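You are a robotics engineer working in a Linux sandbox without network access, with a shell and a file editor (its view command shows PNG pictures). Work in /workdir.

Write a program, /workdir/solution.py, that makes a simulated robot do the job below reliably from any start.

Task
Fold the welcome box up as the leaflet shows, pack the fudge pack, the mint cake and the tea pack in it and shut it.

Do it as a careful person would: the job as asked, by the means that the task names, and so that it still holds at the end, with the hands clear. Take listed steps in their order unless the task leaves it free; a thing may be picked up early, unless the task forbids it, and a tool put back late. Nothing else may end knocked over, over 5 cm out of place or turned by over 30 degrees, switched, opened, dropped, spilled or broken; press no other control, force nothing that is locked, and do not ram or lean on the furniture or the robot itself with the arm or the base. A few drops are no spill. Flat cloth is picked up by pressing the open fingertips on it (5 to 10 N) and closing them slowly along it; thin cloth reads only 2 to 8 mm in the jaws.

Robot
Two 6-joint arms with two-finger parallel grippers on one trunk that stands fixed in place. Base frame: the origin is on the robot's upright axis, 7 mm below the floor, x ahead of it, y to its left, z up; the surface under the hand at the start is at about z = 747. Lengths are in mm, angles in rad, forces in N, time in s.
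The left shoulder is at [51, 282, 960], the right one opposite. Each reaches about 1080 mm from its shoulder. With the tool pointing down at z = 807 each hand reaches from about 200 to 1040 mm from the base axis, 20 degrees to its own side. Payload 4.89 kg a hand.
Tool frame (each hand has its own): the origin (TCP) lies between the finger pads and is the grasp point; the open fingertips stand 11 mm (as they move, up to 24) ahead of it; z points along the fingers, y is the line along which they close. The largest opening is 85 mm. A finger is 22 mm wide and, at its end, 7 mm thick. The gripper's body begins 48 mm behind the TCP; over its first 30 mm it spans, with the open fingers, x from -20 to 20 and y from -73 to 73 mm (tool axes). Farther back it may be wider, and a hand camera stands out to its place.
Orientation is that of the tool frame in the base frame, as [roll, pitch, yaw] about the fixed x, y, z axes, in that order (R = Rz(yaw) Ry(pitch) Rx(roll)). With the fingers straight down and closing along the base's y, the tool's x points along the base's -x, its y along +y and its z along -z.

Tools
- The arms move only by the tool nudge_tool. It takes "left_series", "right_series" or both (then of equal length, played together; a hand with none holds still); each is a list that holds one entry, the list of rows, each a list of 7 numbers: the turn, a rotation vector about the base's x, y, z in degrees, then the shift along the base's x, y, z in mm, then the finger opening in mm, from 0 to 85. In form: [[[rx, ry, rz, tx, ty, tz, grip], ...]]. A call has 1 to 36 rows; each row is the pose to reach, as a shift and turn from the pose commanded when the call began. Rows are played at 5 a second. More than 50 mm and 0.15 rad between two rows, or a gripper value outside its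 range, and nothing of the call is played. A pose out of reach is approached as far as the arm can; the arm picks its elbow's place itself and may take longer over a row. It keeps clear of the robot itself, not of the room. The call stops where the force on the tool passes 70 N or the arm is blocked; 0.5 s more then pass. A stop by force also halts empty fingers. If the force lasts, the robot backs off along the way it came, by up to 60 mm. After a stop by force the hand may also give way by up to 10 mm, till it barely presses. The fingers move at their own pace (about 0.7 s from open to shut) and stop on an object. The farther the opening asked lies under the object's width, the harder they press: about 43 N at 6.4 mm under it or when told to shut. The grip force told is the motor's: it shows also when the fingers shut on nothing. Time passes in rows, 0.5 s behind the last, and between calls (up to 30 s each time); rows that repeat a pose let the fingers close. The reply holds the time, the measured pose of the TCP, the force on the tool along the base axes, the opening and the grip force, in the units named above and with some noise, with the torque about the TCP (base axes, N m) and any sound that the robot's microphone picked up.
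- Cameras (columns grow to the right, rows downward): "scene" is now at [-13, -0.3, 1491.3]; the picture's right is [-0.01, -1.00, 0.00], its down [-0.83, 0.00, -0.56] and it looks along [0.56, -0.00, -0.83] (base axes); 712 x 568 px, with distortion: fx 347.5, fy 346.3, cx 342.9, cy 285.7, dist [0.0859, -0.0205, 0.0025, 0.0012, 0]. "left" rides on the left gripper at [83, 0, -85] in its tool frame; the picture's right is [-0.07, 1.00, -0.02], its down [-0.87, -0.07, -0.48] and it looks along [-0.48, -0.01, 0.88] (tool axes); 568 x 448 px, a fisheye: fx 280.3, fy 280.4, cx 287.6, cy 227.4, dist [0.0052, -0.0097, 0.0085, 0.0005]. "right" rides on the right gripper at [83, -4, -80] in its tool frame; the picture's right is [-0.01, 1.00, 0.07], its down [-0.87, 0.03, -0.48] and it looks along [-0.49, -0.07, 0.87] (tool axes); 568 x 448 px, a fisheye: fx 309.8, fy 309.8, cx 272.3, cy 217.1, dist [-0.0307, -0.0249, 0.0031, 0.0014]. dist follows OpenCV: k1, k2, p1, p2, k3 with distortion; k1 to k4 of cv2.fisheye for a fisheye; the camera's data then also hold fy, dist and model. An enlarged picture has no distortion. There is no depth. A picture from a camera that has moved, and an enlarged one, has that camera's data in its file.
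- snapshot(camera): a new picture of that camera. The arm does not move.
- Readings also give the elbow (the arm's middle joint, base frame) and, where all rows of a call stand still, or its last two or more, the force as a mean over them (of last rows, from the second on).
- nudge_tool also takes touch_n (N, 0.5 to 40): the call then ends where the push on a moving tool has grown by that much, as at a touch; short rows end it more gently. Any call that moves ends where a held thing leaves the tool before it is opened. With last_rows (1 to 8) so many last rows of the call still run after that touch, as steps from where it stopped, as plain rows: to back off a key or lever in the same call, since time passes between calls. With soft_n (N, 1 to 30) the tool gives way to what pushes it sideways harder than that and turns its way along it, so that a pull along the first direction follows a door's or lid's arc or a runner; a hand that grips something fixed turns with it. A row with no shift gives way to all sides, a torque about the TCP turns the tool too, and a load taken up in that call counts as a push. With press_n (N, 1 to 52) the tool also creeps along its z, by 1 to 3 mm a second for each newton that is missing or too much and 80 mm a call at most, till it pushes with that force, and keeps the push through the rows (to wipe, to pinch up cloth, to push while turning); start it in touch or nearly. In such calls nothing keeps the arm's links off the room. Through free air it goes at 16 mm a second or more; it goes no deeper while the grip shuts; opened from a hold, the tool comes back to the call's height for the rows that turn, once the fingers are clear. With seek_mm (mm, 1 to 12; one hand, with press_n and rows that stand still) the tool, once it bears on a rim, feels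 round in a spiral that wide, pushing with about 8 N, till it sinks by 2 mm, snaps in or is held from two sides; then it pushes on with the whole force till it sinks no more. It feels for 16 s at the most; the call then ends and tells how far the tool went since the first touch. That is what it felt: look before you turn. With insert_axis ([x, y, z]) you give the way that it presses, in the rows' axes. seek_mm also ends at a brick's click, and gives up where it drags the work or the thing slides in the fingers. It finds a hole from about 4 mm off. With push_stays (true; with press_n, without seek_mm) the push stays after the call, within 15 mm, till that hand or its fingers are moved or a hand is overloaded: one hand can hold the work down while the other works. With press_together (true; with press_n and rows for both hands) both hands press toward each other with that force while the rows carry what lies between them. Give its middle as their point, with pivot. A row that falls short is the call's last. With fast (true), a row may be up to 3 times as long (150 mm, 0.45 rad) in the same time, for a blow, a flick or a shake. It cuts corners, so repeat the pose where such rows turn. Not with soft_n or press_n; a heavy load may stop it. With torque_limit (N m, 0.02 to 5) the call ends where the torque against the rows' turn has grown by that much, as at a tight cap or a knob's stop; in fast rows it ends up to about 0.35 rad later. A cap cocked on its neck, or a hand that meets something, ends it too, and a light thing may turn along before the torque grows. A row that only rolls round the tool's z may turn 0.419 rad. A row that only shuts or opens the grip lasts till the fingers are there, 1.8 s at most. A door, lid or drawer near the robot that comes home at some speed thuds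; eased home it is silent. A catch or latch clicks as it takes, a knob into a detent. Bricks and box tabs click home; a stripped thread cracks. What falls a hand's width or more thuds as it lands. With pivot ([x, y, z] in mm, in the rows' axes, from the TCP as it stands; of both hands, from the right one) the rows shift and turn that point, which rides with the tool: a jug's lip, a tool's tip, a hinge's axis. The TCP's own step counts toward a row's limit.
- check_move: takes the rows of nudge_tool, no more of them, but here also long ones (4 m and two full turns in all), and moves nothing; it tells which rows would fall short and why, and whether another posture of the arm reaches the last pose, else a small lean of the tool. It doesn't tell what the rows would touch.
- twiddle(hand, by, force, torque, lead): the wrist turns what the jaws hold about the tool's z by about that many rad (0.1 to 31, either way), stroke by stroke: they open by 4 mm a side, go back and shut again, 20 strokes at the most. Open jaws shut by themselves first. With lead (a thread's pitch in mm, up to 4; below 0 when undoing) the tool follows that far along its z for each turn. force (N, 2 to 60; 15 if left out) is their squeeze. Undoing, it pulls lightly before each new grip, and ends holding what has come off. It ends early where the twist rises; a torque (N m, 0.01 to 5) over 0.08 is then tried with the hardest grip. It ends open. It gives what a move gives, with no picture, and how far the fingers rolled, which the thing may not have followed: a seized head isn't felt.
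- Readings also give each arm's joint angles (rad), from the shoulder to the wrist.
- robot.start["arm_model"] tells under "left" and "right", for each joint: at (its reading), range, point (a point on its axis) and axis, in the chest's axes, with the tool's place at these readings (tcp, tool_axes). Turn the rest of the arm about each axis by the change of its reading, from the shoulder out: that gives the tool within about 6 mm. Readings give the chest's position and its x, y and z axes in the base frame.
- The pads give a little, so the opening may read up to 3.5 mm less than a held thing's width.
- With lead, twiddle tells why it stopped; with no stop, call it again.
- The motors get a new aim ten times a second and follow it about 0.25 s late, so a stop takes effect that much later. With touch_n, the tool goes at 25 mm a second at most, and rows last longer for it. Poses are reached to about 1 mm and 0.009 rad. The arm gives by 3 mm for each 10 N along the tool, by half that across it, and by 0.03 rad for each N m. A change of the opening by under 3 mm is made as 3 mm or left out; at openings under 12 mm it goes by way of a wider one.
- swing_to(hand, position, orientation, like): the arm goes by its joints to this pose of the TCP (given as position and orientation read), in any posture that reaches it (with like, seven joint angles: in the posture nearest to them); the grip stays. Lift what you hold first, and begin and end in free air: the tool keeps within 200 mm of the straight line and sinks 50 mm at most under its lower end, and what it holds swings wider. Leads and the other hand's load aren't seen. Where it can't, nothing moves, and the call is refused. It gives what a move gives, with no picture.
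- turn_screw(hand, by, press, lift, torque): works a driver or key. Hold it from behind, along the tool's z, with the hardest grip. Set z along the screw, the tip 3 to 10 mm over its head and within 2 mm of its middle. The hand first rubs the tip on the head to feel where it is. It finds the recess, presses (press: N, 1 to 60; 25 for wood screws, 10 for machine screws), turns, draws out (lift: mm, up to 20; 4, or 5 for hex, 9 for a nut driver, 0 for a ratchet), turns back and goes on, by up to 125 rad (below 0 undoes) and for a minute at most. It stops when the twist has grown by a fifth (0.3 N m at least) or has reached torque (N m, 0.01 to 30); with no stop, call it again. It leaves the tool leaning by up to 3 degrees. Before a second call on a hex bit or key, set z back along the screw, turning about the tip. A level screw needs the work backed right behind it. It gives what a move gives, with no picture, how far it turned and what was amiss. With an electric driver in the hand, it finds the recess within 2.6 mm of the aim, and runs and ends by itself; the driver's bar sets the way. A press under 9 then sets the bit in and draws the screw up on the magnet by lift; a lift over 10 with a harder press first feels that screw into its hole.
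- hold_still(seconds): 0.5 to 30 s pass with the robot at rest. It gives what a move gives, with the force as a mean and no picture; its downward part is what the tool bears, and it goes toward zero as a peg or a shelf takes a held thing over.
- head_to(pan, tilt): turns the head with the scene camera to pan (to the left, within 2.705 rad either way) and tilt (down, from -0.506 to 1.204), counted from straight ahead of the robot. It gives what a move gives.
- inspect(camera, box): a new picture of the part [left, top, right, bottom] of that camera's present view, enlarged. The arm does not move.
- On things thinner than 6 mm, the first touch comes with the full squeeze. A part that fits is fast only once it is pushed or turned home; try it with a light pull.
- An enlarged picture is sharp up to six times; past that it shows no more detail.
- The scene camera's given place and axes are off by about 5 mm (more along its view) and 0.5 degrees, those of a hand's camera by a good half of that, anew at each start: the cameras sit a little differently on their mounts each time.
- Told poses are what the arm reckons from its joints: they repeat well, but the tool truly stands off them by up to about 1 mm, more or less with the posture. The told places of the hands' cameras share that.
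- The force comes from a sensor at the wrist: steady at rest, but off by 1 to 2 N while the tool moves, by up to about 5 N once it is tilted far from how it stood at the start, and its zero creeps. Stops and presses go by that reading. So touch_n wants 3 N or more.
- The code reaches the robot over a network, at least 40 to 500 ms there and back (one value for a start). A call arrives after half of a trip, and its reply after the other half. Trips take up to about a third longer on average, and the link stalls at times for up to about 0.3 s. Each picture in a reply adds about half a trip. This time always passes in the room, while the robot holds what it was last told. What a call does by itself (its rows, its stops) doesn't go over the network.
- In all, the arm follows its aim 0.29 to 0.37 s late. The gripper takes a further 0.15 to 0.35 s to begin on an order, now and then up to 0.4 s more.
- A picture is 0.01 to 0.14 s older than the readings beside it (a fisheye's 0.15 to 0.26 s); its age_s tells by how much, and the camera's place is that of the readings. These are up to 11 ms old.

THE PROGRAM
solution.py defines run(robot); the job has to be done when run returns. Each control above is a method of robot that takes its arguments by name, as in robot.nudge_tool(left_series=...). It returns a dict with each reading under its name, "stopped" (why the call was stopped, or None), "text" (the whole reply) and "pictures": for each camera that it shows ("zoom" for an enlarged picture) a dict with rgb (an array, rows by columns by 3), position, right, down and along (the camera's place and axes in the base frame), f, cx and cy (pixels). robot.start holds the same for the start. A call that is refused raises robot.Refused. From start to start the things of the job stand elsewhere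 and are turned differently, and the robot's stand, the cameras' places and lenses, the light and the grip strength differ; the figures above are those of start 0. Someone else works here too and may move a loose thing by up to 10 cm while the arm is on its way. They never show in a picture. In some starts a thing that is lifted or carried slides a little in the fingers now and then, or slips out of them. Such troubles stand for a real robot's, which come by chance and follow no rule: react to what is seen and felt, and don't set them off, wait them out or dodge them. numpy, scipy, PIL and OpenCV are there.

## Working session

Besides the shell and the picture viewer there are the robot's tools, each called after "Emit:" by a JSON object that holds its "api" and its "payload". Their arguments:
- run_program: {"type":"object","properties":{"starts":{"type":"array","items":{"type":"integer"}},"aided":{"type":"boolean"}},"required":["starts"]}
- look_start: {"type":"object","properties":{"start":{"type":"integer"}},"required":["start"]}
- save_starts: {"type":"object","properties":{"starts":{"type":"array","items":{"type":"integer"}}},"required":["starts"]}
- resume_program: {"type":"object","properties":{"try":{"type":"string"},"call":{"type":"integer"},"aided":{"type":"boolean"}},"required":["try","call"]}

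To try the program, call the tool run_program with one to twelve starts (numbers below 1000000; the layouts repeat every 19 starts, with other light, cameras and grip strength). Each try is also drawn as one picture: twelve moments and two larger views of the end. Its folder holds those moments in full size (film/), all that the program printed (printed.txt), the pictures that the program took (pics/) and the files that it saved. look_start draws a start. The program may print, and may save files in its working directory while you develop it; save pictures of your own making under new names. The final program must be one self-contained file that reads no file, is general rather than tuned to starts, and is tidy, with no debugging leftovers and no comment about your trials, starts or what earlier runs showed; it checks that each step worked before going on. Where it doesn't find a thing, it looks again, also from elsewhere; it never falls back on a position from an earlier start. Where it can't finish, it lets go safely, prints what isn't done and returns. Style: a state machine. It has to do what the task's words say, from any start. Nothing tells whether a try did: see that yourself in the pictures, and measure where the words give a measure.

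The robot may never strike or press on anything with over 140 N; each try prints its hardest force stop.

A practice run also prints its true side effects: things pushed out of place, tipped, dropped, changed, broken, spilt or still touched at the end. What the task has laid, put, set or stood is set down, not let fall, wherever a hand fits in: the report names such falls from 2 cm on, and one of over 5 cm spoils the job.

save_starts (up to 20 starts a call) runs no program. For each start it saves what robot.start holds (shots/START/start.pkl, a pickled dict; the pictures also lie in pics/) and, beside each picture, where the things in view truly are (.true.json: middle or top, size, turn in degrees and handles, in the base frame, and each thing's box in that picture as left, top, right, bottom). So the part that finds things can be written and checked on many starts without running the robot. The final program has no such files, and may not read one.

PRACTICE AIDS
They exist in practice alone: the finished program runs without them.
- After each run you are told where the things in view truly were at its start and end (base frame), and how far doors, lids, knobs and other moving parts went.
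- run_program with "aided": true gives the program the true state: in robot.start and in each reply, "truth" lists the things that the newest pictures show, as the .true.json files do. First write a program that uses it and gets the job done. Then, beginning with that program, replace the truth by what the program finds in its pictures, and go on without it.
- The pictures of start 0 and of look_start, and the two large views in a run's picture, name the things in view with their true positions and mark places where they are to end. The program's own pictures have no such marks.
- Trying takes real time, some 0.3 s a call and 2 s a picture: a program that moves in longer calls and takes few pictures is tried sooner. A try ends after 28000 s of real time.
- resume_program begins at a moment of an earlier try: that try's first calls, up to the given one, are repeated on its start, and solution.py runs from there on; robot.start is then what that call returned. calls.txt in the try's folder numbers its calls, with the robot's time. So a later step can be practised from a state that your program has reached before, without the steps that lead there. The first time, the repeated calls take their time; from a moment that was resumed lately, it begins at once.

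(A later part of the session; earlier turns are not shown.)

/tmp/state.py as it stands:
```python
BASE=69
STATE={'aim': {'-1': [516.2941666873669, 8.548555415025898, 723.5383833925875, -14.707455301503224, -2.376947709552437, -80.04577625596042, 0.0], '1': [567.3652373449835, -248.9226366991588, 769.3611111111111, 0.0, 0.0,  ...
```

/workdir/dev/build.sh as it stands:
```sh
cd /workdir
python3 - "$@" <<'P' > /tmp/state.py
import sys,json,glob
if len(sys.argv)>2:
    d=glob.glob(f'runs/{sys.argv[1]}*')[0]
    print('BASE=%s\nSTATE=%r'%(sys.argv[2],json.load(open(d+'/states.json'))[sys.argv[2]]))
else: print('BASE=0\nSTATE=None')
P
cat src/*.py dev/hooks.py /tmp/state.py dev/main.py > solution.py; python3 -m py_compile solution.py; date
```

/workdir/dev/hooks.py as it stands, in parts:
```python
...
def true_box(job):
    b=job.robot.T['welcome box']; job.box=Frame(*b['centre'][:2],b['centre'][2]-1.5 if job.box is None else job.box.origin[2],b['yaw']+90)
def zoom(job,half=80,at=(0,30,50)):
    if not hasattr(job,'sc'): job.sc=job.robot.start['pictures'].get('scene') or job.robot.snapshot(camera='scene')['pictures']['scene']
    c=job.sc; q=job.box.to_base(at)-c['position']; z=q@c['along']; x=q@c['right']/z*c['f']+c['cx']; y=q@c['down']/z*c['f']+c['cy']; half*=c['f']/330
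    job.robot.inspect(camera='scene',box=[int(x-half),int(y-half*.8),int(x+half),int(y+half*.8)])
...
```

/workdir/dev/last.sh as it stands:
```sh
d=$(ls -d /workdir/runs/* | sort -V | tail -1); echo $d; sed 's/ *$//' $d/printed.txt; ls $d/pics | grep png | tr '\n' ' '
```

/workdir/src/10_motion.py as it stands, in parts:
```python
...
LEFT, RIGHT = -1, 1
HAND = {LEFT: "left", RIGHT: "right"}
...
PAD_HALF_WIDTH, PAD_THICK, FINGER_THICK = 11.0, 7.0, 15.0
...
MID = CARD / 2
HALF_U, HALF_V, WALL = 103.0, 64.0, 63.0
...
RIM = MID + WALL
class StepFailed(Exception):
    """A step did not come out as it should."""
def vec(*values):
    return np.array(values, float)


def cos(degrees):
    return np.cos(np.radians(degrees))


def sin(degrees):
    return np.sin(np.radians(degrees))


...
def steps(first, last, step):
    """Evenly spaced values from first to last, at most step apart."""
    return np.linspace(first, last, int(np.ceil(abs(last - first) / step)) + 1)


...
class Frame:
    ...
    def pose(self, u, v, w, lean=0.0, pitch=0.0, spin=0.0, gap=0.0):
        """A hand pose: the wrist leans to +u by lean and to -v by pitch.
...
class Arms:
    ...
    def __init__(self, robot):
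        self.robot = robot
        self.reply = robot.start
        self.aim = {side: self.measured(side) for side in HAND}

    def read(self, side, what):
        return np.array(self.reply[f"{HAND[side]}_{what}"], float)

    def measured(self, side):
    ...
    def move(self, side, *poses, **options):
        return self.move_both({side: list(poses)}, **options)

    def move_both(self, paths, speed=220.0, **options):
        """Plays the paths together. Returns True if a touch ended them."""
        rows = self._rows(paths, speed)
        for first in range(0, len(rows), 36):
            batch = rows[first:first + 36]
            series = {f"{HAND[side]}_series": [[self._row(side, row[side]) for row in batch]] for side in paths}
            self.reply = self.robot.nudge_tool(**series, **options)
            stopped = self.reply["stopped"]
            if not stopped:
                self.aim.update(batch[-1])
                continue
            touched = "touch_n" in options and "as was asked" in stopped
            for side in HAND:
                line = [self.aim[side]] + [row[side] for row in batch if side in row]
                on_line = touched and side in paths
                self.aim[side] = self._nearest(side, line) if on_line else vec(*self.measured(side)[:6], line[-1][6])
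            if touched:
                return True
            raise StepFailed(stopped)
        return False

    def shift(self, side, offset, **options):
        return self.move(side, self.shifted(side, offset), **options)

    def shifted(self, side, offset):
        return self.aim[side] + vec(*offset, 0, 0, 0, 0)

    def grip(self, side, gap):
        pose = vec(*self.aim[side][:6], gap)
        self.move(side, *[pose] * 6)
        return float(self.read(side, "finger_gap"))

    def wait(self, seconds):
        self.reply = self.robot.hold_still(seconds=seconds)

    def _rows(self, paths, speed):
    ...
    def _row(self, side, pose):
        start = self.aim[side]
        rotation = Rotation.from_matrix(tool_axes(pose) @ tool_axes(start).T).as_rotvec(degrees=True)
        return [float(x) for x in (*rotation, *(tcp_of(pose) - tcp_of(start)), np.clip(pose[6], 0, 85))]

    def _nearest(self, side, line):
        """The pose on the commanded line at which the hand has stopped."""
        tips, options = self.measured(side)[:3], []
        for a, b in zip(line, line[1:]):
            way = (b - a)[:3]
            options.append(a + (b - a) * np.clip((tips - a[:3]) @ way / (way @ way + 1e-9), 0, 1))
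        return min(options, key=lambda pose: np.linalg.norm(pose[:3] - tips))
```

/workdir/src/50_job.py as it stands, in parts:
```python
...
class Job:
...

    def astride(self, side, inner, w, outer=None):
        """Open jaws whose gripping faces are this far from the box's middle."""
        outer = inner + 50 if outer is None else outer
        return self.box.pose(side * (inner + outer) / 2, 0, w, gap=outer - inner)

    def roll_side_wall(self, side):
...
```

```bash
cd /workdir && sh dev/last.sh | grep -v -E "travel|land|bear_down"
```

```text
/workdir/runs/037_start4
70 204s roll_side_wall r(81,0,56.4) F(0,-0,2) RBe=90 Rinner=87 Router=90 Rtop=21 Rwing=1
71 206s roll_side_wall r(85,0,47.8) F(-1,-1,2) Rinner=104 Router=89 Rtop=19
72 208s roll_side_wall r(88,0,38.0) F(-1,1,1) Rinner=120 Rtop=17
73 210s roll_side_wall r(92,1,30.6) F(-1,-0,3) Rinner=135 Router=90
74 212s roll_side_wall r(95,-0,27.7) F(-3,-1,6) g18.9/4 Rinner=132 Rtop=32
75 213s roll_side_wall r(98,0,24.0) F(-5,1,4) g12.3/11 Rinner=126 Rtop=49
76 216s roll_side_wall r(100,0,22.9) F(-3,-1,2) g9.3/13 Rinner=121 Rtop=59
77 0s _run_module_as_main snap  taken
78 0s _run_module_as_main insp
79 218s _run_module_as_main r(100,0,22.6) F(-2,-0,1) Rinner=119 Rtop=46
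80 220s _run_module_as_main r(101,-0,92.6) F(-1,-0,-1) RBe=88 RFe=89 Rinner=75 Router=52 Rtop=29
81 0s _run_module_as_main insp

102_scene.png 103_zoom.png 106_zoom.png 
```

```bash
cd /workdir && tail -5 runs/037_start4/calls.txt | cut -c1-150; cat > dev/main.py <<'P'
def corner(self, side, u, w, lean=0.0, inset=0.0):
    arm = PAD_HALF_WIDTH - inset
    return self.box.pose(side * (u + arm * cos(lean)), 0, w - arm * sin(lean), lean=side * lean, spin=side * 90)
def main(j):
    A=j.arms; true_box(j); P=j.box.pose
    j.roll_side_wall(RIGHT)
    A.shift(RIGHT,(0,0,-8),speed=15); A.grip(RIGHT,0); A.shift(RIGHT,(0,0,-8),speed=15); A.shift(RIGHT,(0,0,-8),speed=15); A.shift(RIGHT,(0,0,-6),speed=15)
    zoom(j); A.shift(RIGHT,(0,0,10),speed=15); A.grip(RIGHT,30); A.shift(RIGHT,(0,0,90)); zoom(j)
P
sh dev/build.sh 036 69
```

```text
77 215.7 s snapshot
78 216.0 s inspect
79 218.4 s nudge_tool
80 219.8 s nudge_tool
81 219.9 s inspect
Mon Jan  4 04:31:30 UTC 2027
```

Emit:
{"api": "resume_program", "payload": {"try": "036_start4", "call": 69, "aided": true}}

```text
start 4: the program ran to its end; ended at 235 s after 18 calls; force stops 0; side effects: welcome box is still touched; picture: runs/038_start4/film.png
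truly, at the start (base frame, mm): welcome box middle [524.0, -20.0, 732.0], turned -80.0 degrees; fudge pack middle [486.0, 320.0, 741.0], turned -117.0 degrees; welcome box inside top [528.0, -19.0, 733.0], turned -80.0 degrees; mint cake middle [655.0, -340.0, 738.0], turned -30.0 degrees; tea pack middle [831.0, -216.0, 742.0], turned -159.0 degrees; welcome box left back ear middle [596.0, 123.0, 732.0], turned to 0.0 degrees (shut 90.0, open 0.0); welcome box left inner wall middle [490.0, 181.0, 732.0], turned to 0.0 degrees (shut 90.0, open 0.0); welcome box left wall top middle [496.0, 148.0, 732.0], turned to 0.0 degrees (shut 90.0, open 0.0); welcome box left outer wall middle [502.0, 113.0, 732.0], turned to 0.0 degrees (shut 90.0, open 0.0); welcome box left lid wing middle [693.0, 126.0, 732.0], turned to 0.0 degrees (shut 90.0, open 0.0); welcome box right inner wall middle [558.0, -221.0, 732.0], turned to 0.0 degrees (shut 90.0, open 0.0); welcome box right wall top middle [553.0, -187.0, 732.0], turned to 0.0 degrees (shut 90.0, open 0.0); welcome box back wall middle [619.0, -4.0, 732.0], turned to -0.0 degrees (shut 90.0, open 0.0); welcome box left front ear middle [410.0, 91.0, 732.0], turned to -0.0 degrees (shut 90.0, open 0.0); welcome box lid middle [711.0, 12.0, 732.0], turned to 0.0 degrees (shut 90.0, open 0.0); welcome box right outer wall middle [547.0, -153.0, 732.0], turned to 0.0 degrees (shut 90.0, open 0.0)
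truly, at the end (base frame, mm): welcome box middle [527.0, -20.0, 732.0], turned -80.0 degrees; fudge pack middle [486.0, 320.0, 741.0], turned -117.0 degrees; welcome box inside top [531.0, -19.0, 733.0], turned -80.0 degrees; mint cake middle [655.0, -340.0, 738.0], turned -30.0 degrees; tea pack middle [831.0, -216.0, 742.0], turned -159.0 degrees; welcome box right inner wall middle [546.0, -131.0, 798.0], turned to 74.5 degrees (shut 90.0, open 0.0); welcome box front wall middle [463.0, -31.0, 763.0], turned to 88.1 degrees (shut 90.0, open 0.0); welcome box left front ear middle [474.0, 72.0, 763.0], turned to 90.6 degrees (shut 90.0, open 0.0); welcome box right lid wing middle [618.0, -121.0, 859.0], turned to 0.9 degrees (shut 90.0, open 0.0); welcome box right wall top middle [551.0, -160.0, 785.0], turned to 35.8 degrees (shut 90.0, open 0.0); welcome box left back ear middle [546.0, 85.0, 764.0], turned to 89.9 degrees (shut 90.0, open 0.0); welcome box back wall middle [592.0, -9.0, 764.0], turned to 87.2 degrees (shut 90.0, open 0.0); welcome box right back ear middle [581.0, -113.0, 764.0], turned to 88.3 degrees (shut 90.0, open 0.0); welcome box right front ear middle [509.0, -125.0, 763.0], turned to 88.9 degrees (shut 90.0, open 0.0); welcome box right outer wall middle [548.0, -141.0, 757.0], turned to 51.8 degrees (shut 90.0, open 0.0); welcome box left outer wall middle [504.0, 113.0, 732.0], turned to 0.0 degrees (shut 90.0, open 0.0)
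truly, parts that move: welcome box left back ear turns from 90 (shut) to 0 (open) degrees: 0 at the start, 0 to 89.9 on the way, 89.9 at the end; welcome box left inner wall turns from 90 (shut) to 0 (open) degrees: 0 at the start, 0 to 0 on the way, 0 at the end; welcome box left wall top turns from 90 (shut) to 0 (open) degrees: 0 at the start, 0 to 0.4 on the way, 0.4 at the end; welcome box left outer wall turns from 90 (shut) to 0 (open) degrees: 0 at the start, 0 to 0 on the way, 0 at the end; welcome box left lid wing turns from 90 (shut) to 0 (open) degrees: 0 at the start, 0 to 0 on the way, 0 at the end; welcome box right inner wall turns from 90 (shut) to 0 (open) degrees: 0 at the start, 0 to 135.5 on the way, 74.5 at the end; welcome box right wall top turns from 90 (shut) to 0 (open) degrees: 0 at the start, 0 to 65.8 on the way, 35.8 at the end; welcome box back wall turns from 90 (shut) to 0 (open) degrees: -0 at the start, -0 to 87.4 on the way, 87.2 at the end
```

```bash
cd /workdir && sh dev/last.sh | grep -v -E "travel|land|bear_down"
```

```text
/workdir/runs/038_start4
70 204s roll_side_wall r(81,0,56.6) F(0,-0,2) RBe=90 Rinner=87 Router=90 Rtop=22 Rwing=1
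71 206s roll_side_wall r(85,0,47.7) F(-0,1,2) Rinner=106 Rtop=18
72 208s roll_side_wall r(88,0,38.3) F(-0,1,2) Rinner=120 Router=89
73 209s roll_side_wall r(92,0,30.9) F(-2,-0,3) Rinner=136 Router=90 Rtop=17
74 211s roll_side_wall r(95,0,26.0) F(-6,1,3) g19.5/4 Rinner=132 Rtop=31
75 212s roll_side_wall r(98,0,23.5) F(-5,-0,1) g12.3/12 Rinner=126 Rtop=48
76 215s roll_side_wall r(100,0,22.4) F(-2,2,1) g9.3/13 Rinner=121 Rtop=59
77 216s _run_module_as_main r(100,0,21.4) F(-0,-2,18) g9.3/14 Rinner=120 Rtop=60
78 223s _run_module_as_main r(100,0,21.1) F(-0,-1,17) g9.3/14 Rinner=119 Rtop=61
79 225s _run_module_as_main r(100,1,16.0) F(-2,-1,24) g9.3/36
80 227s _run_module_as_main r(100,1,15.9) F(-0,-7,43) g9.3/36 Rinner=118 Rtop=62
81 228s _run_module_as_main r(100,2,11.7) F(1,-6,48) g9.3/36 Rinner=116 Rtop=64
82 0s _run_module_as_main snap  taken
83 0s _run_module_as_main insp Rinner=116 Rtop=64
84 230s _run_module_as_main r(100,2,11.2) F(-2,-1,22) g9.3/36 Rinner=114 Rtop=66
85 233s _run_module_as_main r(101,-0,2.8) F(-0,-0,4) Rtop=56
86 235s _run_module_as_main r(101,-0,92.9) F(-0,0,-0) RBe=88 RFe=89 Rinner=74 Router=52 Rtop=36
87 0s _run_module_as_main insp

108_scene.png 109_zoom.png 113_zoom.png 
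```

```bash
cd /workdir && cat > dev/main.py <<'P'
def corner(self, side, u, w, lean=0.0, inset=0.0):
    arm = PAD_HALF_WIDTH - inset
    return self.box.pose(side * (u + arm * cos(lean)), 0, w - arm * sin(lean), lean=side * lean, spin=side * 90)
def main(j):
    A=j.arms; true_box(j); P=j.box.pose; side=RIGHT
    C=lambda *a: corner(j,side,*a)
    def behind_wall(angle):
        return C(HALF_U + 57 * cos(angle) + MID * sin(angle), MID + 57 * sin(angle), np.interp(angle, [55, 90], [32, 0]))
    A.move(side, C(225, 30, 32), C(190, 30, 32), *[behind_wall(a) for a in steps(30, 89, 5)])
    A.move(side, C(105.5, 76), speed=40)
    for place in ((97, 76), (93, 75.5), (90,74), (87, 71), (86, 68), (85, 65), (86, 61), (87, 57)):
        A.move(side, C(*place), speed=15)
    A.wait(3); zoom(j)
    A.move(side,C(100,78),C(120,70),C(160,40,30),C(225,30,30))
P
sh dev/build.sh 036 69
```

```text
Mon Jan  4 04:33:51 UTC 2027
```

Emit:
{"api": "resume_program", "payload": {"try": "036_start4", "call": 69, "aided": true}}

```text
start 4: the program ran to its end; ended at 221 s after 14 calls; force stops 0; side effects: welcome box is still touched; picture: runs/039_start4/film.png
truly, at the start (base frame, mm): welcome box middle [524.0, -20.0, 732.0], turned -80.0 degrees; fudge pack middle [486.0, 320.0, 741.0], turned -117.0 degrees; welcome box inside top [528.0, -19.0, 733.0], turned -80.0 degrees; mint cake middle [655.0, -340.0, 738.0], turned -30.0 degrees; tea pack middle [831.0, -216.0, 742.0], turned -159.0 degrees; welcome box left back ear middle [596.0, 123.0, 732.0], turned to 0.0 degrees (shut 90.0, open 0.0); welcome box left inner wall middle [490.0, 181.0, 732.0], turned to 0.0 degrees (shut 90.0, open 0.0); welcome box left wall top middle [496.0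, 148.0, 732.0], turned to 0.0 degrees (shut 90.0, open 0.0); welcome box left outer wall middle [502.0, 113.0, 732.0], turned to 0.0 degrees (shut 90.0, open 0.0); welcome box left lid wing middle [693.0, 126.0, 732.0], turned to 0.0 degrees (shut 90.0, open 0.0); welcome box right inner wall middle [558.0, -221.0, 732.0], turned to 0.0 degrees (shut 90.0, open 0.0); welcome box right wall top middle [553.0, -187.0, 732.0], turned to 0.0 degrees (shut 90.0, open 0.0); welcome box back wall middle [619.0, -4.0, 732.0], turned to -0.0 degrees (shut 90.0, open 0.0); welcome box left front ear middle [410.0, 91.0, 732.0], turned to -0.0 degrees (shut 90.0, open 0.0); welcome box lid middle [711.0, 12.0, 732.0], turned to 0.0 degrees (shut 90.0, open 0.0); welcome box right outer wall middle [547.0, -153.0, 732.0], turned to 0.0 degrees (shut 90.0, open 0.0)
truly, at the end (base frame, mm): welcome box middle [527.0, -20.0, 732.0], turned -80.0 degrees; fudge pack middle [486.0, 320.0, 741.0], turned -117.0 degrees; welcome box inside top [531.0, -19.0, 733.0], turned -80.0 degrees; mint cake middle [655.0, -340.0, 738.0], turned -30.0 degrees; tea pack middle [831.0, -216.0, 742.0], turned -159.0 degrees; welcome box front wall middle [463.0, -31.0, 763.0], turned to 88.0 degrees (shut 90.0, open 0.0); welcome box left front ear middle [474.0, 72.0, 763.0], turned to 90.6 degrees (shut 90.0, open 0.0); welcome box left back ear middle [546.0, 85.0, 764.0], turned to 89.9 degrees (shut 90.0, open 0.0); welcome box back wall middle [592.0, -8.0, 764.0], turned to 87.1 degrees (shut 90.0, open 0.0); welcome box right wall top middle [553.0, -169.0, 776.0], turned to 52.5 degrees (shut 90.0, open 0.0); welcome box left outer wall middle [504.0, 113.0, 732.0], turned to 0.0 degrees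 (shut 90.0, open 0.0); welcome box right inner wall middle [550.0, -154.0, 806.0], turned to 26.1 degrees (shut 90.0, open 0.0); welcome box right outer wall middle [549.0, -145.0, 752.0], turned to 39.7 degrees (shut 90.0, open 0.0); welcome box lid middle [598.0, -7.0, 857.0], turned to -1.8 degrees (shut 90.0, open 0.0); welcome box left wall top middle [498.0, 148.0, 732.0], turned to 0.4 degrees (shut 90.0, open 0.0); welcome box right front ear middle [508.0, -124.0, 763.0], turned to 90.2 degrees (shut 90.0, open 0.0)
truly, parts that move: welcome box left back ear turns from 90 (shut) to 0 (open) degrees: 0 at the start, 0 to 89.9 on the way, 89.9 at the end; welcome box left inner wall turns from 90 (shut) to 0 (open) degrees: 0 at the start, 0 to 0 on the way, 0 at the end; welcome box left wall top turns from 90 (shut) to 0 (open) degrees: 0 at the start, 0 to 0.4 on the way, 0.4 at the end; welcome box left outer wall turns from 90 (shut) to 0 (open) degrees: 0 at the start, 0 to 0 on the way, 0 at the end; welcome box left lid wing turns from 90 (shut) to 0 (open) degrees: 0 at the start, 0 to 0 on the way, 0 at the end; welcome box right inner wall turns from 90 (shut) to 0 (open) degrees: 0 at the start, 0 to 45.3 on the way, 26.1 at the end; welcome box right wall top turns from 90 (shut) to 0 (open) degrees: 0 at the start, 0 to 93 on the way, 52.5 at the end; welcome box back wall turns from 90 (shut) to 0 (open) degrees: -0 at the start, -0 to 87.2 on the way, 87.1 at the end
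```

```bash
cd /workdir && sh dev/last.sh | grep -v -E "travel|land|bear_down"
```

```text
/workdir/runs/039_start4
70 204s _run_module_as_main r(118,0,58.6) F(1,1,0) RBe=89 Router=88 Rwing=1
71 205s _run_module_as_main r(117,-0,76.2) F(1,0,-0) Router=87
72 207s _run_module_as_main r(110,0,76.3) F(5,-1,1) Rinner=30 Router=90 Rtop=8
73 208s _run_module_as_main r(107,1,76.6) F(6,-0,3) RBe=91 Rinner=38 Rtop=13
74 209s _run_module_as_main r(103,1,76.2) F(6,-0,4) Rinner=44 Rtop=19
75 210s _run_module_as_main r(100,1,73.4) F(4,1,5) Rinner=45 Rtop=32
76 211s _run_module_as_main r(98,1,71.1) F(3,-1,6) Rtop=42
77 212s _run_module_as_main r(97,1,69.6) F(3,-3,10) Rinner=39 Rtop=52
78 214s _run_module_as_main r(97,1,67.9) F(-1,-3,16) RBe=90 Rinner=31 Rtop=67
79 215s _run_module_as_main r(98,1,65.4) F(-0,-3,19) Rinner=26 Router=88 Rtop=92
80 218s _run_module_as_main hold Rtop=93
81 0s _run_module_as_main snap  taken
82 0s _run_module_as_main insp
83 221s _run_module_as_main r(235,-0,24.5) F(-1,-0,-1) Router=40 Rtop=52

106_scene.png 107_zoom.png 
```

```bash
cd /workdir && python3 - <<'P'
s=open('src/50_job.py').read()
i=s.index("    def astride(self")
s=s[:i]+'''    def crease_rim(self, side):
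        def corner(u, w, lean=0.0):
            return self.box.pose(side * (u + PAD_HALF_WIDTH * cos(lean)), 0, w - PAD_HALF_WIDTH * sin(lean),
                                 lean=side * lean, spin=side * 90)

        def behind_wall(angle):
            return corner(HALF_U + 57 * cos(angle) + MID * sin(angle), MID + 57 * sin(angle), np.interp(angle, [55, 90], [32, 0]))

        arms = self.arms
        arms.move(side, corner(225, 30, 32), corner(190, 30, 32), *[behind_wall(a) for a in steps(30, 89, 5)])
        arms.move(side, corner(105.5, 76), corner(97, 76), corner(90, 74), corner(86, 69), corner(85, 65), corner(87, 57), speed=15)
        arms.wait(4)
        arms.move(side, corner(100, 78), corner(120, 70), corner(160, 55), corner(190, 85))

    def astride(self, side, inner, w, outer=None):
        """Open jaws whose gripping faces are this far from the box's middle."""
        outer = inner + 50 if outer is None else outer
        return self.box.pose(side * (inner + outer) / 2, 0, w, gap=outer - inner)

    def roll_side_wall(self, side):
        arms = self.arms

        def jaws(*place):
            return self.astride(side, *place)

        arms.move(side, jaws(170, 85), jaws(133, 84), jaws(93, 80), jaws(60, 66), jaws(56, 56, 105.5), speed=100)
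        for angle in (215, 230, 245, 258, 270):
            arms.move(side, jaws(96 + 44 * cos(angle) + MID * sin(angle), RIM + 2 + 44 * sin(angle) - MID * cos(angle), 104.5), speed=30)
        arms.move(side, jaws(96.5, 22, 102.5), jaws(96.5, 22, 102.5))
'''
open('src/50_job.py','w').write(s)
P
cat > dev/main.py <<'P'
def main(j):
    A=j.arms; true_box(j); P=j.box.pose
    j.crease_rim(RIGHT); j.roll_side_wall(RIGHT); zoom(j)
    A.shift(RIGHT,(0,0,-8),speed=15)
    A.move(RIGHT,j.astride(RIGHT,85,22,115),j.astride(RIGHT,85,22,115),j.astride(RIGHT,85,100,115)); zoom(j)
P
sh dev/build.sh 036 69
```

```text
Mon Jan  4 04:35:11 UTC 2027
```

Emit:
{"api": "resume_program", "payload": {"try": "036_start4", "call": 69, "aided": true}}

```text
start 4: the program ran to its end; ended at 224 s after 7 calls; force stops 1, the hardest at 70 N; side effects: welcome box is still touched; welcome box right side is still touched; welcome box right roll is still touched; welcome box right inner is still touched; picture: runs/040_start4/film.png
truly, at the start (base frame, mm): welcome box middle [524.0, -20.0, 732.0], turned -80.0 degrees; fudge pack middle [486.0, 320.0, 741.0], turned -117.0 degrees; welcome box inside top [528.0, -19.0, 733.0], turned -80.0 degrees; mint cake middle [655.0, -340.0, 738.0], turned -30.0 degrees; tea pack middle [831.0, -216.0, 742.0], turned -159.0 degrees; welcome box left back ear middle [596.0, 123.0, 732.0], turned to 0.0 degrees (shut 90.0, open 0.0); welcome box left inner wall middle [490.0, 181.0, 732.0], turned to 0.0 degrees (shut 90.0, open 0.0); welcome box left wall top middle [496.0, 148.0, 732.0], turned to 0.0 degrees (shut 90.0, open 0.0); welcome box left outer wall middle [502.0, 113.0, 732.0], turned to 0.0 degrees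 (shut 90.0, open 0.0); welcome box left lid wing middle [693.0, 126.0, 732.0], turned to 0.0 degrees (shut 90.0, open 0.0); welcome box right inner wall middle [558.0, -221.0, 732.0], turned to 0.0 degrees (shut 90.0, open 0.0); welcome box right wall top middle [553.0, -187.0, 732.0], turned to 0.0 degrees (shut 90.0, open 0.0); welcome box back wall middle [619.0, -4.0, 732.0], turned to -0.0 degrees (shut 90.0, open 0.0); welcome box left front ear middle [410.0, 91.0, 732.0], turned to -0.0 degrees (shut 90.0, open 0.0); welcome box lid middle [711.0, 12.0, 732.0], turned to 0.0 degrees (shut 90.0, open 0.0); welcome box right outer wall middle [547.0, -153.0, 732.0], turned to 0.0 degrees (shut 90.0, open 0.0)
truly, at the end (base frame, mm): welcome box middle [527.0, -9.0, 732.0], turned -80.0 degrees; fudge pack middle [486.0, 320.0, 741.0], turned -117.0 degrees; welcome box inside top [531.0, -9.0, 733.0], turned -80.0 degrees; mint cake middle [655.0, -340.0, 738.0], turned -30.0 degrees; tea pack middle [831.0, -216.0, 742.0], turned -159.0 degrees; welcome box right wall top middle [544.0, -110.0, 796.0], turned to 82.5 degrees (shut 90.0, open 0.0); welcome box right inner wall middle [540.0, -88.0, 772.0], turned to 61.4 degrees (shut 90.0, open 0.0); welcome box right outer wall middle [545.0, -112.0, 764.0], turned to 87.6 degrees (shut 90.0, open 0.0); welcome box right back ear middle [580.0, -102.0, 764.0], turned to 89.3 degrees (shut 90.0, open 0.0); welcome box right front ear middle [508.0, -114.0, 763.0], turned to 89.4 degrees (shut 90.0, open 0.0); welcome box front wall middle [462.0, -21.0, 763.0], turned to 87.8 degrees (shut 90.0, open 0.0); welcome box back wall middle [591.0, 2.0, 764.0], turned to 86.8 degrees (shut 90.0, open 0.0);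 welcome box left front ear middle [473.0, 83.0, 763.0], turned to 90.3 degrees (shut 90.0, open 0.0); welcome box left back ear middle [546.0, 96.0, 764.0], turned to 89.6 degrees (shut 90.0, open 0.0); welcome box right lid wing middle [618.0, -110.0, 858.0], turned to 0.9 degrees (shut 90.0, open 0.0); welcome box left outer wall middle [503.0, 124.0, 732.0], turned to 0.1 degrees (shut 90.0, open 0.0)
truly, parts that move: welcome box left back ear turns from 90 (shut) to 0 (open) degrees: 0 at the start, 0 to 89.9 on the way, 89.6 at the end; welcome box left inner wall turns from 90 (shut) to 0 (open) degrees: 0 at the start, 0 to 0 on the way, 0 at the end; welcome box left wall top turns from 90 (shut) to 0 (open) degrees: 0 at the start, 0 to 0.4 on the way, 0.4 at the end; welcome box left outer wall turns from 90 (shut) to 0 (open) degrees: 0 at the start, 0 to 0.1 on the way, 0.1 at the end; welcome box left lid wing turns from 90 (shut) to 0 (open) degrees: 0 at the start, 0 to 0 on the way, 0 at the end; welcome box right inner wall turns from 90 (shut) to 0 (open) degrees: 0 at the start, 0 to 62.3 on the way, 61.4 at the end; welcome box right wall top turns from 90 (shut) to 0 (open) degrees: 0 at the start, 0 to 93.1 on the way, 82.5 at the end; welcome box back wall turns from 90 (shut) to 0 (open) degrees: -0 at the start, -0 to 87.2 on the way, 86.8 at the end
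```

```bash
cd /workdir && sh dev/last.sh | grep -v -E "travel|land|bear_down"
```

```text
/workdir/runs/040_start4
70 204s crease_rim r(118,0,58.6) F(1,1,0) RBe=89 Router=88 Rwing=1
71 209s crease_rim r(98,1,65.4) F(-1,-4,20) Rtop=91
72 213s crease_rim hold Rtop=93
73 215s crease_rim r(202,0,84.8) F(-0,-0,0) RBe=88 Router=46 Rtop=53
74 221s roll_side_wall r(82,0,61.6) F(5,-3,14) g51.3/5 RBe=90 Rinner=30 Router=90 Rtop=70
75 222s roll_side_wall r(88,1,57.4) F(20,-9,36) g51.6/22 RBe=110 RFe=113 Rinner=38
76 224s roll_side_wall r(93,2,51.8) F(-2,-1,5) g42.3/4 @527,-9,732,10,t0 RBe=89 RFe=89 Rinner=62 Router=88 Rtop=83 stops so far: 1, the hardest at 70 N stopped in row 2 (left hand): the force on the tool passed its limit at 70 N (the readings are from after the stop); the commanded pose is now the measured one
Traceback (most recent call last):
  File "solution.py", line 433, in run
    main(job)
    ~~~~^^^^^
  File "solution.py", line 442, in main
    j.crease_rim(RIGHT); j.roll_side_wall(RIGHT); zoom(j)
                         ~~~~~~~~~~~~~~~~^^^^^^^
  File "solution.py", line 378, in roll_side_wall
    arms.move(side, jaws(96 + 44 * cos(angle) + MID * sin(angle), RIM + 2 + 44 * sin(angle) - MID * cos(angle), 104.5), speed=30)
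    ~~~~~~~~~^^^^^^^^^^^^^^^^^^^^^^^^^^^^^^^^^^^^^^^^^^^^^^^^^^^^^^^^^^^^^^^^^^^^^^^^^^^^^^^^^^^^^^^^^^^^^^^^^^^^^^^^^^^^^^^^^^^^
  File "solution.py", line 106, in move
    return self.move_both({side: list(poses)}, **options)
           ~~~~~~~~~~~~~~^^^^^^^^^^^^^^^^^^^^^^^^^^^^^^^^
  File "solution.py", line 126, in move_both
    raise StepFailed(stopped)
<run_path>.StepFailed: stopped in row 2 (left hand): the force on the tool passed its limit at 70 N (the readings are from after the stop); the commanded pose is now the measured one

ls: cannot access '/workdir/runs/040_start4/pics': No such file or directory
```

View /workdir/runs/040_start4/film.png

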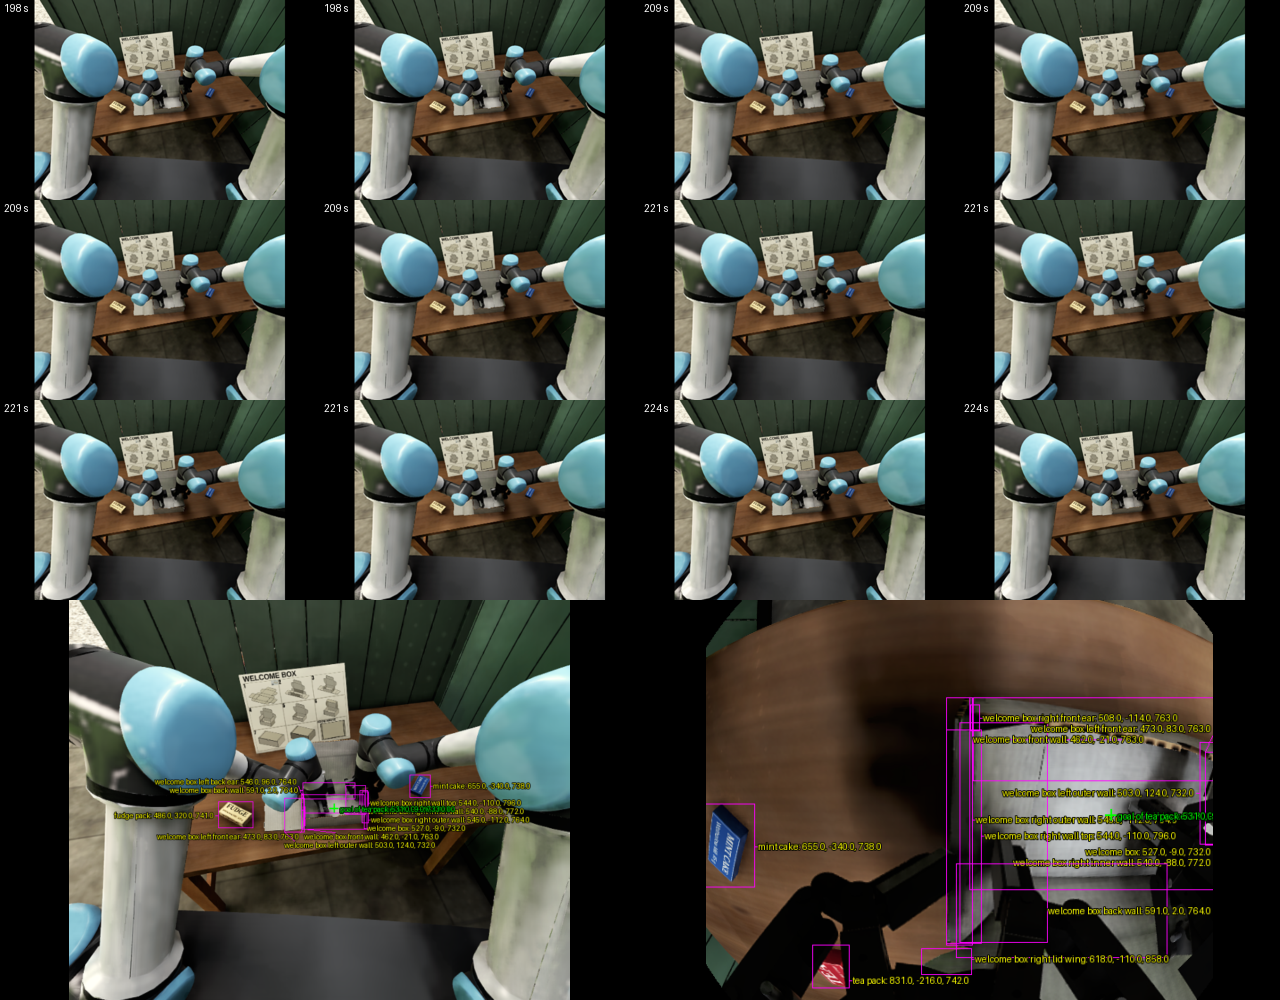

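```bash
cd /workdir && python3 - <<'P'
s=open('src/50_job.py').read()
i=s.index("    def astride(self")
s=s[:i]+'''    def astride(self, side, u, w, lean, gap):
        """Jaws across a side wall, with the outer fingertip at u, w."""
        return self.box.pose(side * (u - gap / 2 * cos(lean)), 0, w + gap / 2 * sin(lean), lean=side * lean, gap=gap)

    def roll_side_wall(self, side):
        arms, grip_height = self.arms, 30.0

        def behind_wall(angle):
            return self.astride(side, HALF_U + grip_height * cos(angle) + MID * sin(angle), grip_height * sin(angle), 48, 85)

        def pinching(angle):
            across = HALF_U + MID - (96 + 35 * cos(angle) + MID * sin(angle))
            rise = RIM + np.interp(angle, [180, 250], [3, 0.5]) + 35 * sin(angle) - MID * cos(angle) - grip_height
            return self.astride(side, HALF_U + MID, grip_height, np.degrees(np.arctan2(rise, across)), np.hypot(across, rise))

        arms.move(side, self.astride(side, 235, 70, 20, 40), self.astride(side, 190, 55, 48, 85), *[behind_wall(a) for a in steps(30, 90, 6)])
        arms.move(side, *[pinching(a) for a in (160, 170, 180)], speed=30)
        for first in (186, 216, 246):
            arms.move(side, *[pinching(a) for a in steps(first, first + 24, 6)])
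        arms.move(side, *[self.astride(side, 103, grip_height, 0, 7)] * 2)
'''
s=s.replace("corner(160, 55), corner(190, 85))","corner(160, 55), corner(205, 70))")
open('src/50_job.py','w').write(s)
P
cat > dev/main.py <<'P'
def main(j):
    A=j.arms; true_box(j); P=j.box.pose
    j.crease_rim(RIGHT); j.roll_side_wall(RIGHT); zoom(j)
    A.shift(RIGHT,(0,0,-6),speed=15)
    A.move(RIGHT,*[j.astride(RIGHT,115,w,0,30) for w in (30,30,100)]); zoom(j)
P
sh dev/build.sh 036 69
```

```text
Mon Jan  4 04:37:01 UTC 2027
```

Emit:
{"api": "resume_program", "payload": {"try": "036_start4", "call": 69, "aided": true}}

```text
start 4: the program ran to its end; ended at 226 s after 7 calls; force stops 0; side effects: welcome box is still touched; welcome box right side is still touched; welcome box right inner is still touched; picture: runs/041_start4/film.png
truly, at the start (base frame, mm): welcome box middle [524.0, -20.0, 732.0], turned -80.0 degrees; fudge pack middle [486.0, 320.0, 741.0], turned -117.0 degrees; welcome box inside top [528.0, -19.0, 733.0], turned -80.0 degrees; mint cake middle [655.0, -340.0, 738.0], turned -30.0 degrees; tea pack middle [831.0, -216.0, 742.0], turned -159.0 degrees; welcome box left back ear middle [596.0, 123.0, 732.0], turned to 0.0 degrees (shut 90.0, open 0.0); welcome box left inner wall middle [490.0, 181.0, 732.0], turned to 0.0 degrees (shut 90.0, open 0.0); welcome box left wall top middle [496.0, 148.0, 732.0], turned to 0.0 degrees (shut 90.0, open 0.0); welcome box left outer wall middle [502.0, 113.0, 732.0], turned to 0.0 degrees (shut 90.0, open 0.0); welcome box left lid wing middle [693.0, 126.0, 732.0], turned to 0.0 degrees (shut 90.0, open 0.0); welcome box right inner wall middle [558.0, -221.0, 732.0], turned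 to 0.0 degrees (shut 90.0, open 0.0); welcome box right wall top middle [553.0, -187.0, 732.0], turned to 0.0 degrees (shut 90.0, open 0.0); welcome box back wall middle [619.0, -4.0, 732.0], turned to -0.0 degrees (shut 90.0, open 0.0); welcome box left front ear middle [410.0, 91.0, 732.0], turned to -0.0 degrees (shut 90.0, open 0.0); welcome box lid middle [711.0, 12.0, 732.0], turned to 0.0 degrees (shut 90.0, open 0.0); welcome box right outer wall middle [547.0, -153.0, 732.0], turned to 0.0 degrees (shut 90.0, open 0.0)
truly, at the end (base frame, mm): welcome box middle [527.0, -19.0, 732.0], turned -80.0 degrees; fudge pack middle [486.0, 320.0, 741.0], turned -117.0 degrees; welcome box inside top [531.0, -18.0, 733.0], turned -80.0 degrees; mint cake middle [655.0, -340.0, 738.0], turned -30.0 degrees; tea pack middle [831.0, -216.0, 742.0], turned -159.0 degrees; welcome box right wall top middle [544.0, -121.0, 796.0], turned to 80.9 degrees (shut 90.0, open 0.0); welcome box right inner wall middle [539.0, -90.0, 783.0], turned to 37.3 degrees (shut 90.0, open 0.0); welcome box right outer wall middle [545.0, -123.0, 764.0], turned to 86.8 degrees (shut 90.0, open 0.0); welcome box right front ear middle [508.0, -124.0, 763.0], turned to 90.2 degrees (shut 90.0, open 0.0); welcome box right back ear middle [580.0, -112.0, 764.0], turned to 89.2 degrees (shut 90.0, open 0.0); welcome box front wall middle [463.0, -30.0, 763.0], turned to 88.0 degrees (shut 90.0, open 0.0); welcome box left front ear middle [474.0, 73.0, 763.0], turned to 90.5 degrees (shut 90.0, open 0.0); welcome box left back ear middle [546.0, 86.0, 764.0], turned to 89.9 degrees (shut 90.0, open 0.0); welcome box back wall middle [592.0, -8.0, 764.0], turned to 87.1 degrees (shut 90.0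, open 0.0); welcome box right lid wing middle [618.0, -121.0, 858.0], turned to 0.9 degrees (shut 90.0, open 0.0); welcome box left outer wall middle [504.0, 114.0, 732.0], turned to 0.0 degrees (shut 90.0, open 0.0)
truly, parts that move: welcome box left back ear turns from 90 (shut) to 0 (open) degrees: 0 at the start, 0 to 89.9 on the way, 89.9 at the end; welcome box left inner wall turns from 90 (shut) to 0 (open) degrees: 0 at the start, 0 to 0 on the way, 0 at the end; welcome box left wall top turns from 90 (shut) to 0 (open) degrees: 0 at the start, 0 to 0.4 on the way, 0.4 at the end; welcome box left outer wall turns from 90 (shut) to 0 (open) degrees: 0 at the start, 0 to 0 on the way, 0 at the end; welcome box left lid wing turns from 90 (shut) to 0 (open) degrees: 0 at the start, 0 to 0 on the way, 0 at the end; welcome box right inner wall turns from 90 (shut) to 0 (open) degrees: 0 at the start, 0 to 37.3 on the way, 37.3 at the end; welcome box right wall top turns from 90 (shut) to 0 (open) degrees: 0 at the start, 0 to 93.1 on the way, 80.9 at the end; welcome box back wall turns from 90 (shut) to 0 (open) degrees: -0 at the start, -0 to 87.2 on the way, 87.1 at the end
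```

```bash
cd /workdir && sh dev/last.sh | grep -v -E "travel|land|bear_down"
```

```text
/workdir/runs/041_start4
70 204s crease_rim r(118,0,58.6) F(1,1,0) RBe=89 Router=88 Rwing=1
71 209s crease_rim r(98,1,65.4) F(-1,-4,20) Rtop=91
72 213s crease_rim hold Rtop=93
73 215s crease_rim r(217,0,70.3) F(-1,0,-0) RBe=88 Router=46 Rtop=53
74 222s roll_side_wall r(77,-0,62.2) F(2,0,-1) RBe=89 Router=85
75 224s roll_side_wall r(83,0,49.5) F(1,1,-0) Rinner=29 Router=87 Rtop=64
76 226s roll_side_wall r(85,0,40.5) F(0,-0,0) @527,-19,732,10,t0 Rinner=37 Rtop=81 stopped in row 5 (right hand): the held thing left the tool; the commanded pose is now the measured one
Traceback (most recent call last):
  File "solution.py", line 438, in run
    main(job)
    ~~~~^^^^^
  File "solution.py", line 447, in main
    j.crease_rim(RIGHT); j.roll_side_wall(RIGHT); zoom(j)
                         ~~~~~~~~~~~~~~~~^^^^^^^
  File "solution.py", line 383, in roll_side_wall
    arms.move(side, *[pinching(a) for a in steps(first, first + 24, 6)])
    ~~~~~~~~~^^^^^^^^^^^^^^^^^^^^^^^^^^^^^^^^^^^^^^^^^^^^^^^^^^^^^^^^^^^
  File "solution.py", line 106, in move
    return self.move_both({side: list(poses)}, **options)
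           ~~~~~~~~~~~~~~^^^^^^^^^^^^^^^^^^^^^^^^^^^^^^^^
  File "solution.py", line 126, in move_both
    raise StepFailed(stopped)
<run_path>.StepFailed: stopped in row 5 (right hand): the held thing left the tool; the commanded pose is now the measured one

ls: cannot access '/workdir/runs/041_start4/pics': No such file or directory
```

```bash
cd /workdir && python3 - <<'P'
s=open('src/10_motion.py').read()
i=s.index("    def move_both("); k=s.index("    def shift(self")
s=s[:i]+'''    def move_both(self, paths, speed=220.0, **options):
        """Plays the paths together. Returns True if a touch ended them."""
        rows, restarts = self._rows(paths, speed), 0
        while rows:
            batch = rows[:36]
            series = {f"{HAND[side]}_series": [[self._row(side, row[side]) for row in batch]] for side in paths}
            self.reply = self.robot.nudge_tool(**series, **options)
            stopped = self.reply["stopped"]
            if not stopped:
                self.aim.update(batch[-1])
                rows = rows[36:]
                continue
            touched = "touch_n" in options and "as was asked" in stopped
            unloaded = "left the tool" in stopped and not self.carrying and restarts < 6
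            row = re.search(r"in row (\\d+)", self.reply["text"])
            self._take_stop(batch, touched, keep_holding=touched or unloaded)
            if touched:
                return True
            if not unloaded:
                raise StepFailed(stopped)
            rows, restarts = rows[int(row.group(1)) - 1 if row else len(batch):], restarts + 1
        return False

    def _take_stop(self, batch, touched, keep_holding):
        """A stop relaxes both arms; one that was leaning on the work leans again."""
        before = dict(self.aim)
        for side in HAND:
            line = [before[side]] + [row[side] for row in batch if side in row]
            on_line = touched and len(line) > 1
            self.aim[side] = self._nearest(side, line) if on_line else vec(*self.measured(side)[:6], line[-1][6])
        for side in set(HAND) - set(batch[0]):
            if keep_holding and np.linalg.norm((before[side] - self.aim[side])[:3]) > 3:
                self.move(side, before[side], speed=40)

'''+s[k:]
s=s.replace("        self.reply = robot.start\n","        self.reply = robot.start\n        self.carrying = False\n")
open('src/10_motion.py','w').write(s)
P
sh dev/build.sh 036 69
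```

```text
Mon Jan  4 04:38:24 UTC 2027
```

Emit:
{"api": "resume_program", "payload": {"try": "036_start4", "call": 69, "aided": true}}

```text
start 4: the program ran to its end; ended at 235 s after 15 calls; force stops 0; side effects: welcome box is still touched; picture: runs/042_start4/film.png
truly, at the start (base frame, mm): welcome box middle [524.0, -20.0, 732.0], turned -80.0 degrees; fudge pack middle [486.0, 320.0, 741.0], turned -117.0 degrees; welcome box inside top [528.0, -19.0, 733.0], turned -80.0 degrees; mint cake middle [655.0, -340.0, 738.0], turned -30.0 degrees; tea pack middle [831.0, -216.0, 742.0], turned -159.0 degrees; welcome box left back ear middle [596.0, 123.0, 732.0], turned to 0.0 degrees (shut 90.0, open 0.0); welcome box left inner wall middle [490.0, 181.0, 732.0], turned to 0.0 degrees (shut 90.0, open 0.0); welcome box left wall top middle [496.0, 148.0, 732.0], turned to 0.0 degrees (shut 90.0, open 0.0); welcome box left outer wall middle [502.0, 113.0, 732.0], turned to 0.0 degrees (shut 90.0, open 0.0); welcome box left lid wing middle [693.0, 126.0, 732.0], turned to 0.0 degrees (shut 90.0, open 0.0); welcome box right inner wall middle [558.0, -221.0, 732.0], turned to 0.0 degrees (shut 90.0, open 0.0); welcome box right wall top middle [553.0, -187.0, 732.0], turned to 0.0 degrees (shut 90.0, open 0.0); welcome box back wall middle [619.0, -4.0, 732.0], turned to -0.0 degrees (shut 90.0, open 0.0); welcome box left front ear middle [410.0, 91.0, 732.0], turned to -0.0 degrees (shut 90.0, open 0.0); welcome box lid middle [711.0, 12.0, 732.0], turned to 0.0 degrees (shut 90.0, open 0.0); welcome box right outer wall middle [547.0, -153.0, 732.0], turned to 0.0 degrees (shut 90.0, open 0.0)
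truly, at the end (base frame, mm): welcome box middle [527.0, -20.0, 732.0], turned -80.0 degrees; fudge pack middle [486.0, 320.0, 741.0], turned -117.0 degrees; welcome box inside top [531.0, -19.0, 733.0], turned -80.0 degrees; mint cake middle [655.0, -340.0, 738.0], turned -30.0 degrees; tea pack middle [831.0, -216.0, 742.0], turned -159.0 degrees; welcome box right inner wall middle [547.0, -134.0, 806.0], turned to 35.4 degrees (shut 90.0, open 0.0); welcome box front wall middle [463.0, -31.0, 763.0], turned to 88.0 degrees (shut 90.0, open 0.0); welcome box left front ear middle [474.0, 72.0, 763.0], turned to 90.6 degrees (shut 90.0, open 0.0); welcome box right lid wing middle [618.0, -121.0, 858.0], turned to 0.9 degrees (shut 90.0, open 0.0); welcome box left back ear middle [546.0, 85.0, 764.0], turned to 89.9 degrees (shut 90.0, open 0.0); welcome box back wall middle [592.0, -9.0, 764.0], turned to 87.0 degrees (shut 90.0, open 0.0); welcome box right wall top middle [551.0, -160.0, 784.0], turned to 56.9 degrees (shut 90.0, open 0.0); welcome box right front ear middle [509.0, -125.0, 763.0], turned to 89.0 degrees (shut 90.0, open 0.0); welcome box right back ear middle [581.0, -113.0, 764.0], turned to 88.3 degrees (shut 90.0, open 0.0); welcome box right outer wall middle [548.0, -141.0, 757.0], turned to 51.0 degrees (shut 90.0, open 0.0); welcome box left outer wall middle [504.0, 113.0, 732.0], turned to 0.0 degrees (shut 90.0, open 0.0)
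truly, parts that move: welcome box left back ear turns from 90 (shut) to 0 (open) degrees: 0 at the start, 0 to 89.9 on the way, 89.9 at the end; welcome box left inner wall turns from 90 (shut) to 0 (open) degrees: 0 at the start, 0 to 0 on the way, 0 at the end; welcome box left wall top turns from 90 (shut) to 0 (open) degrees: 0 at the start, 0 to 0.4 on the way, 0.4 at the end; welcome box left outer wall turns from 90 (shut) to 0 (open) degrees: 0 at the start, 0 to 0 on the way, 0 at the end; welcome box left lid wing turns from 90 (shut) to 0 (open) degrees: 0 at the start, 0 to 0 on the way, 0 at the end; welcome box right inner wall turns from 90 (shut) to 0 (open) degrees: 0 at the start, 0 to 65.2 on the way, 35.4 at the end; welcome box right wall top turns from 90 (shut) to 0 (open) degrees: 0 at the start, 0 to 99 on the way, 56.9 at the end; welcome box back wall turns from 90 (shut) to 0 (open) degrees: -0 at the start, -0 to 87.2 on the way, 87 at the end
```

```bash
cd /workdir && sh dev/last.sh | grep -v -E "travel|land|bear_down"
```

```text
/workdir/runs/042_start4
70 204s crease_rim r(117,0,58.6) F(1,-0,0) RBe=89 Router=89 Rwing=1
71 209s crease_rim r(98,1,65.2) F(-1,-4,20) Rtop=92
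72 213s crease_rim hold Rtop=93
73 215s crease_rim r(217,0,70.2) F(-1,0,-0) RBe=88 Router=47 Rtop=53
74 222s roll_side_wall r(77,0,62.0) F(2,0,-1) RBe=89 RFe=89 Router=85
75 224s roll_side_wall r(83,0,49.6) F(1,1,-0) RFe=90 Rinner=28 Router=87 Rtop=63
76 226s roll_side_wall r(85,0,40.1) F(2,2,-1) Rinner=38 Router=89 Rtop=81
77 228s roll_side_wall r(90,-0,33.3) F(-1,-1,2) RBe=90 Rinner=47 Router=90 Rtop=99
78 231s roll_side_wall r(96,-0,33.6) F(-11,-1,7) g19.2/38 RFe=90 Rinner=64 Router=89 Rtop=98
79 232s roll_side_wall r(96,-0,33.7) F(-11,-2,8) g19.2/38 Rinner=64
80 0s _run_module_as_main snap Rtop=97 taken
81 0s _run_module_as_main insp
82 234s _run_module_as_main r(96,-0,33.8) F(-6,-4,22) g19.2/38 Rinner=65
83 235s _run_module_as_main r(100,-1,98.9) F(-1,0,-1) RBe=88 Rinner=35 Router=51 Rtop=57
84 0s _run_module_as_main insp

106_scene.png 107_zoom.png 110_zoom.png 
```

```bash
cd /workdir && python3 - <<'P'
s=open('src/50_job.py').read()
i=s.index("        def pinching(angle):")
s=s[:i]+'''        def pinching(angle):
            reach = np.interp(angle, [200, 245], [50, 56])
            across = HALF_U + MID - (96 + reach * cos(angle) + MID * sin(angle))
            height = RIM + np.interp(angle, [180, 230, 255, 270], [3, 0, 0, 2]) + reach * sin(angle) - MID * cos(angle)
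            rise = max(height - grip_height, 0)
            return self.astride(side, HALF_U + MID, height - rise, np.degrees(np.arctan2(rise, across)), np.hypot(across, rise))

        arms.move(side, self.astride(side, 235, 70, 20, 40), self.astride(side, 190, 55, 48, 85), *[behind_wall(a) for a in steps(30, 90, 6)])
        arms.move(side, *[pinching(a) for a in (165, 172, 180)], speed=30)
        arms.move(side, *[pinching(a) for a in steps(185, 245, 5)])
        arms.move(side, *[pinching(a) for a in steps(248, 260, 3)])
        arms.move(side, *[pinching(a) for a in steps(263, 270, 3)], *[self.astride(side, 103, 10.5, 0, 6)] * 2)
'''
open('src/50_job.py','w').write(s)
P
cat > dev/main.py <<'P'
def main(j):
    A=j.arms; true_box(j); P=j.box.pose
    j.crease_rim(RIGHT); j.roll_side_wall(RIGHT); zoom(j)
    A.move(RIGHT,*[j.astride(RIGHT,115,w,0,30) for w in (11,11,100)]); zoom(j)
P
sh dev/build.sh 036 69
```

```text
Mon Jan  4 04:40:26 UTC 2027
```

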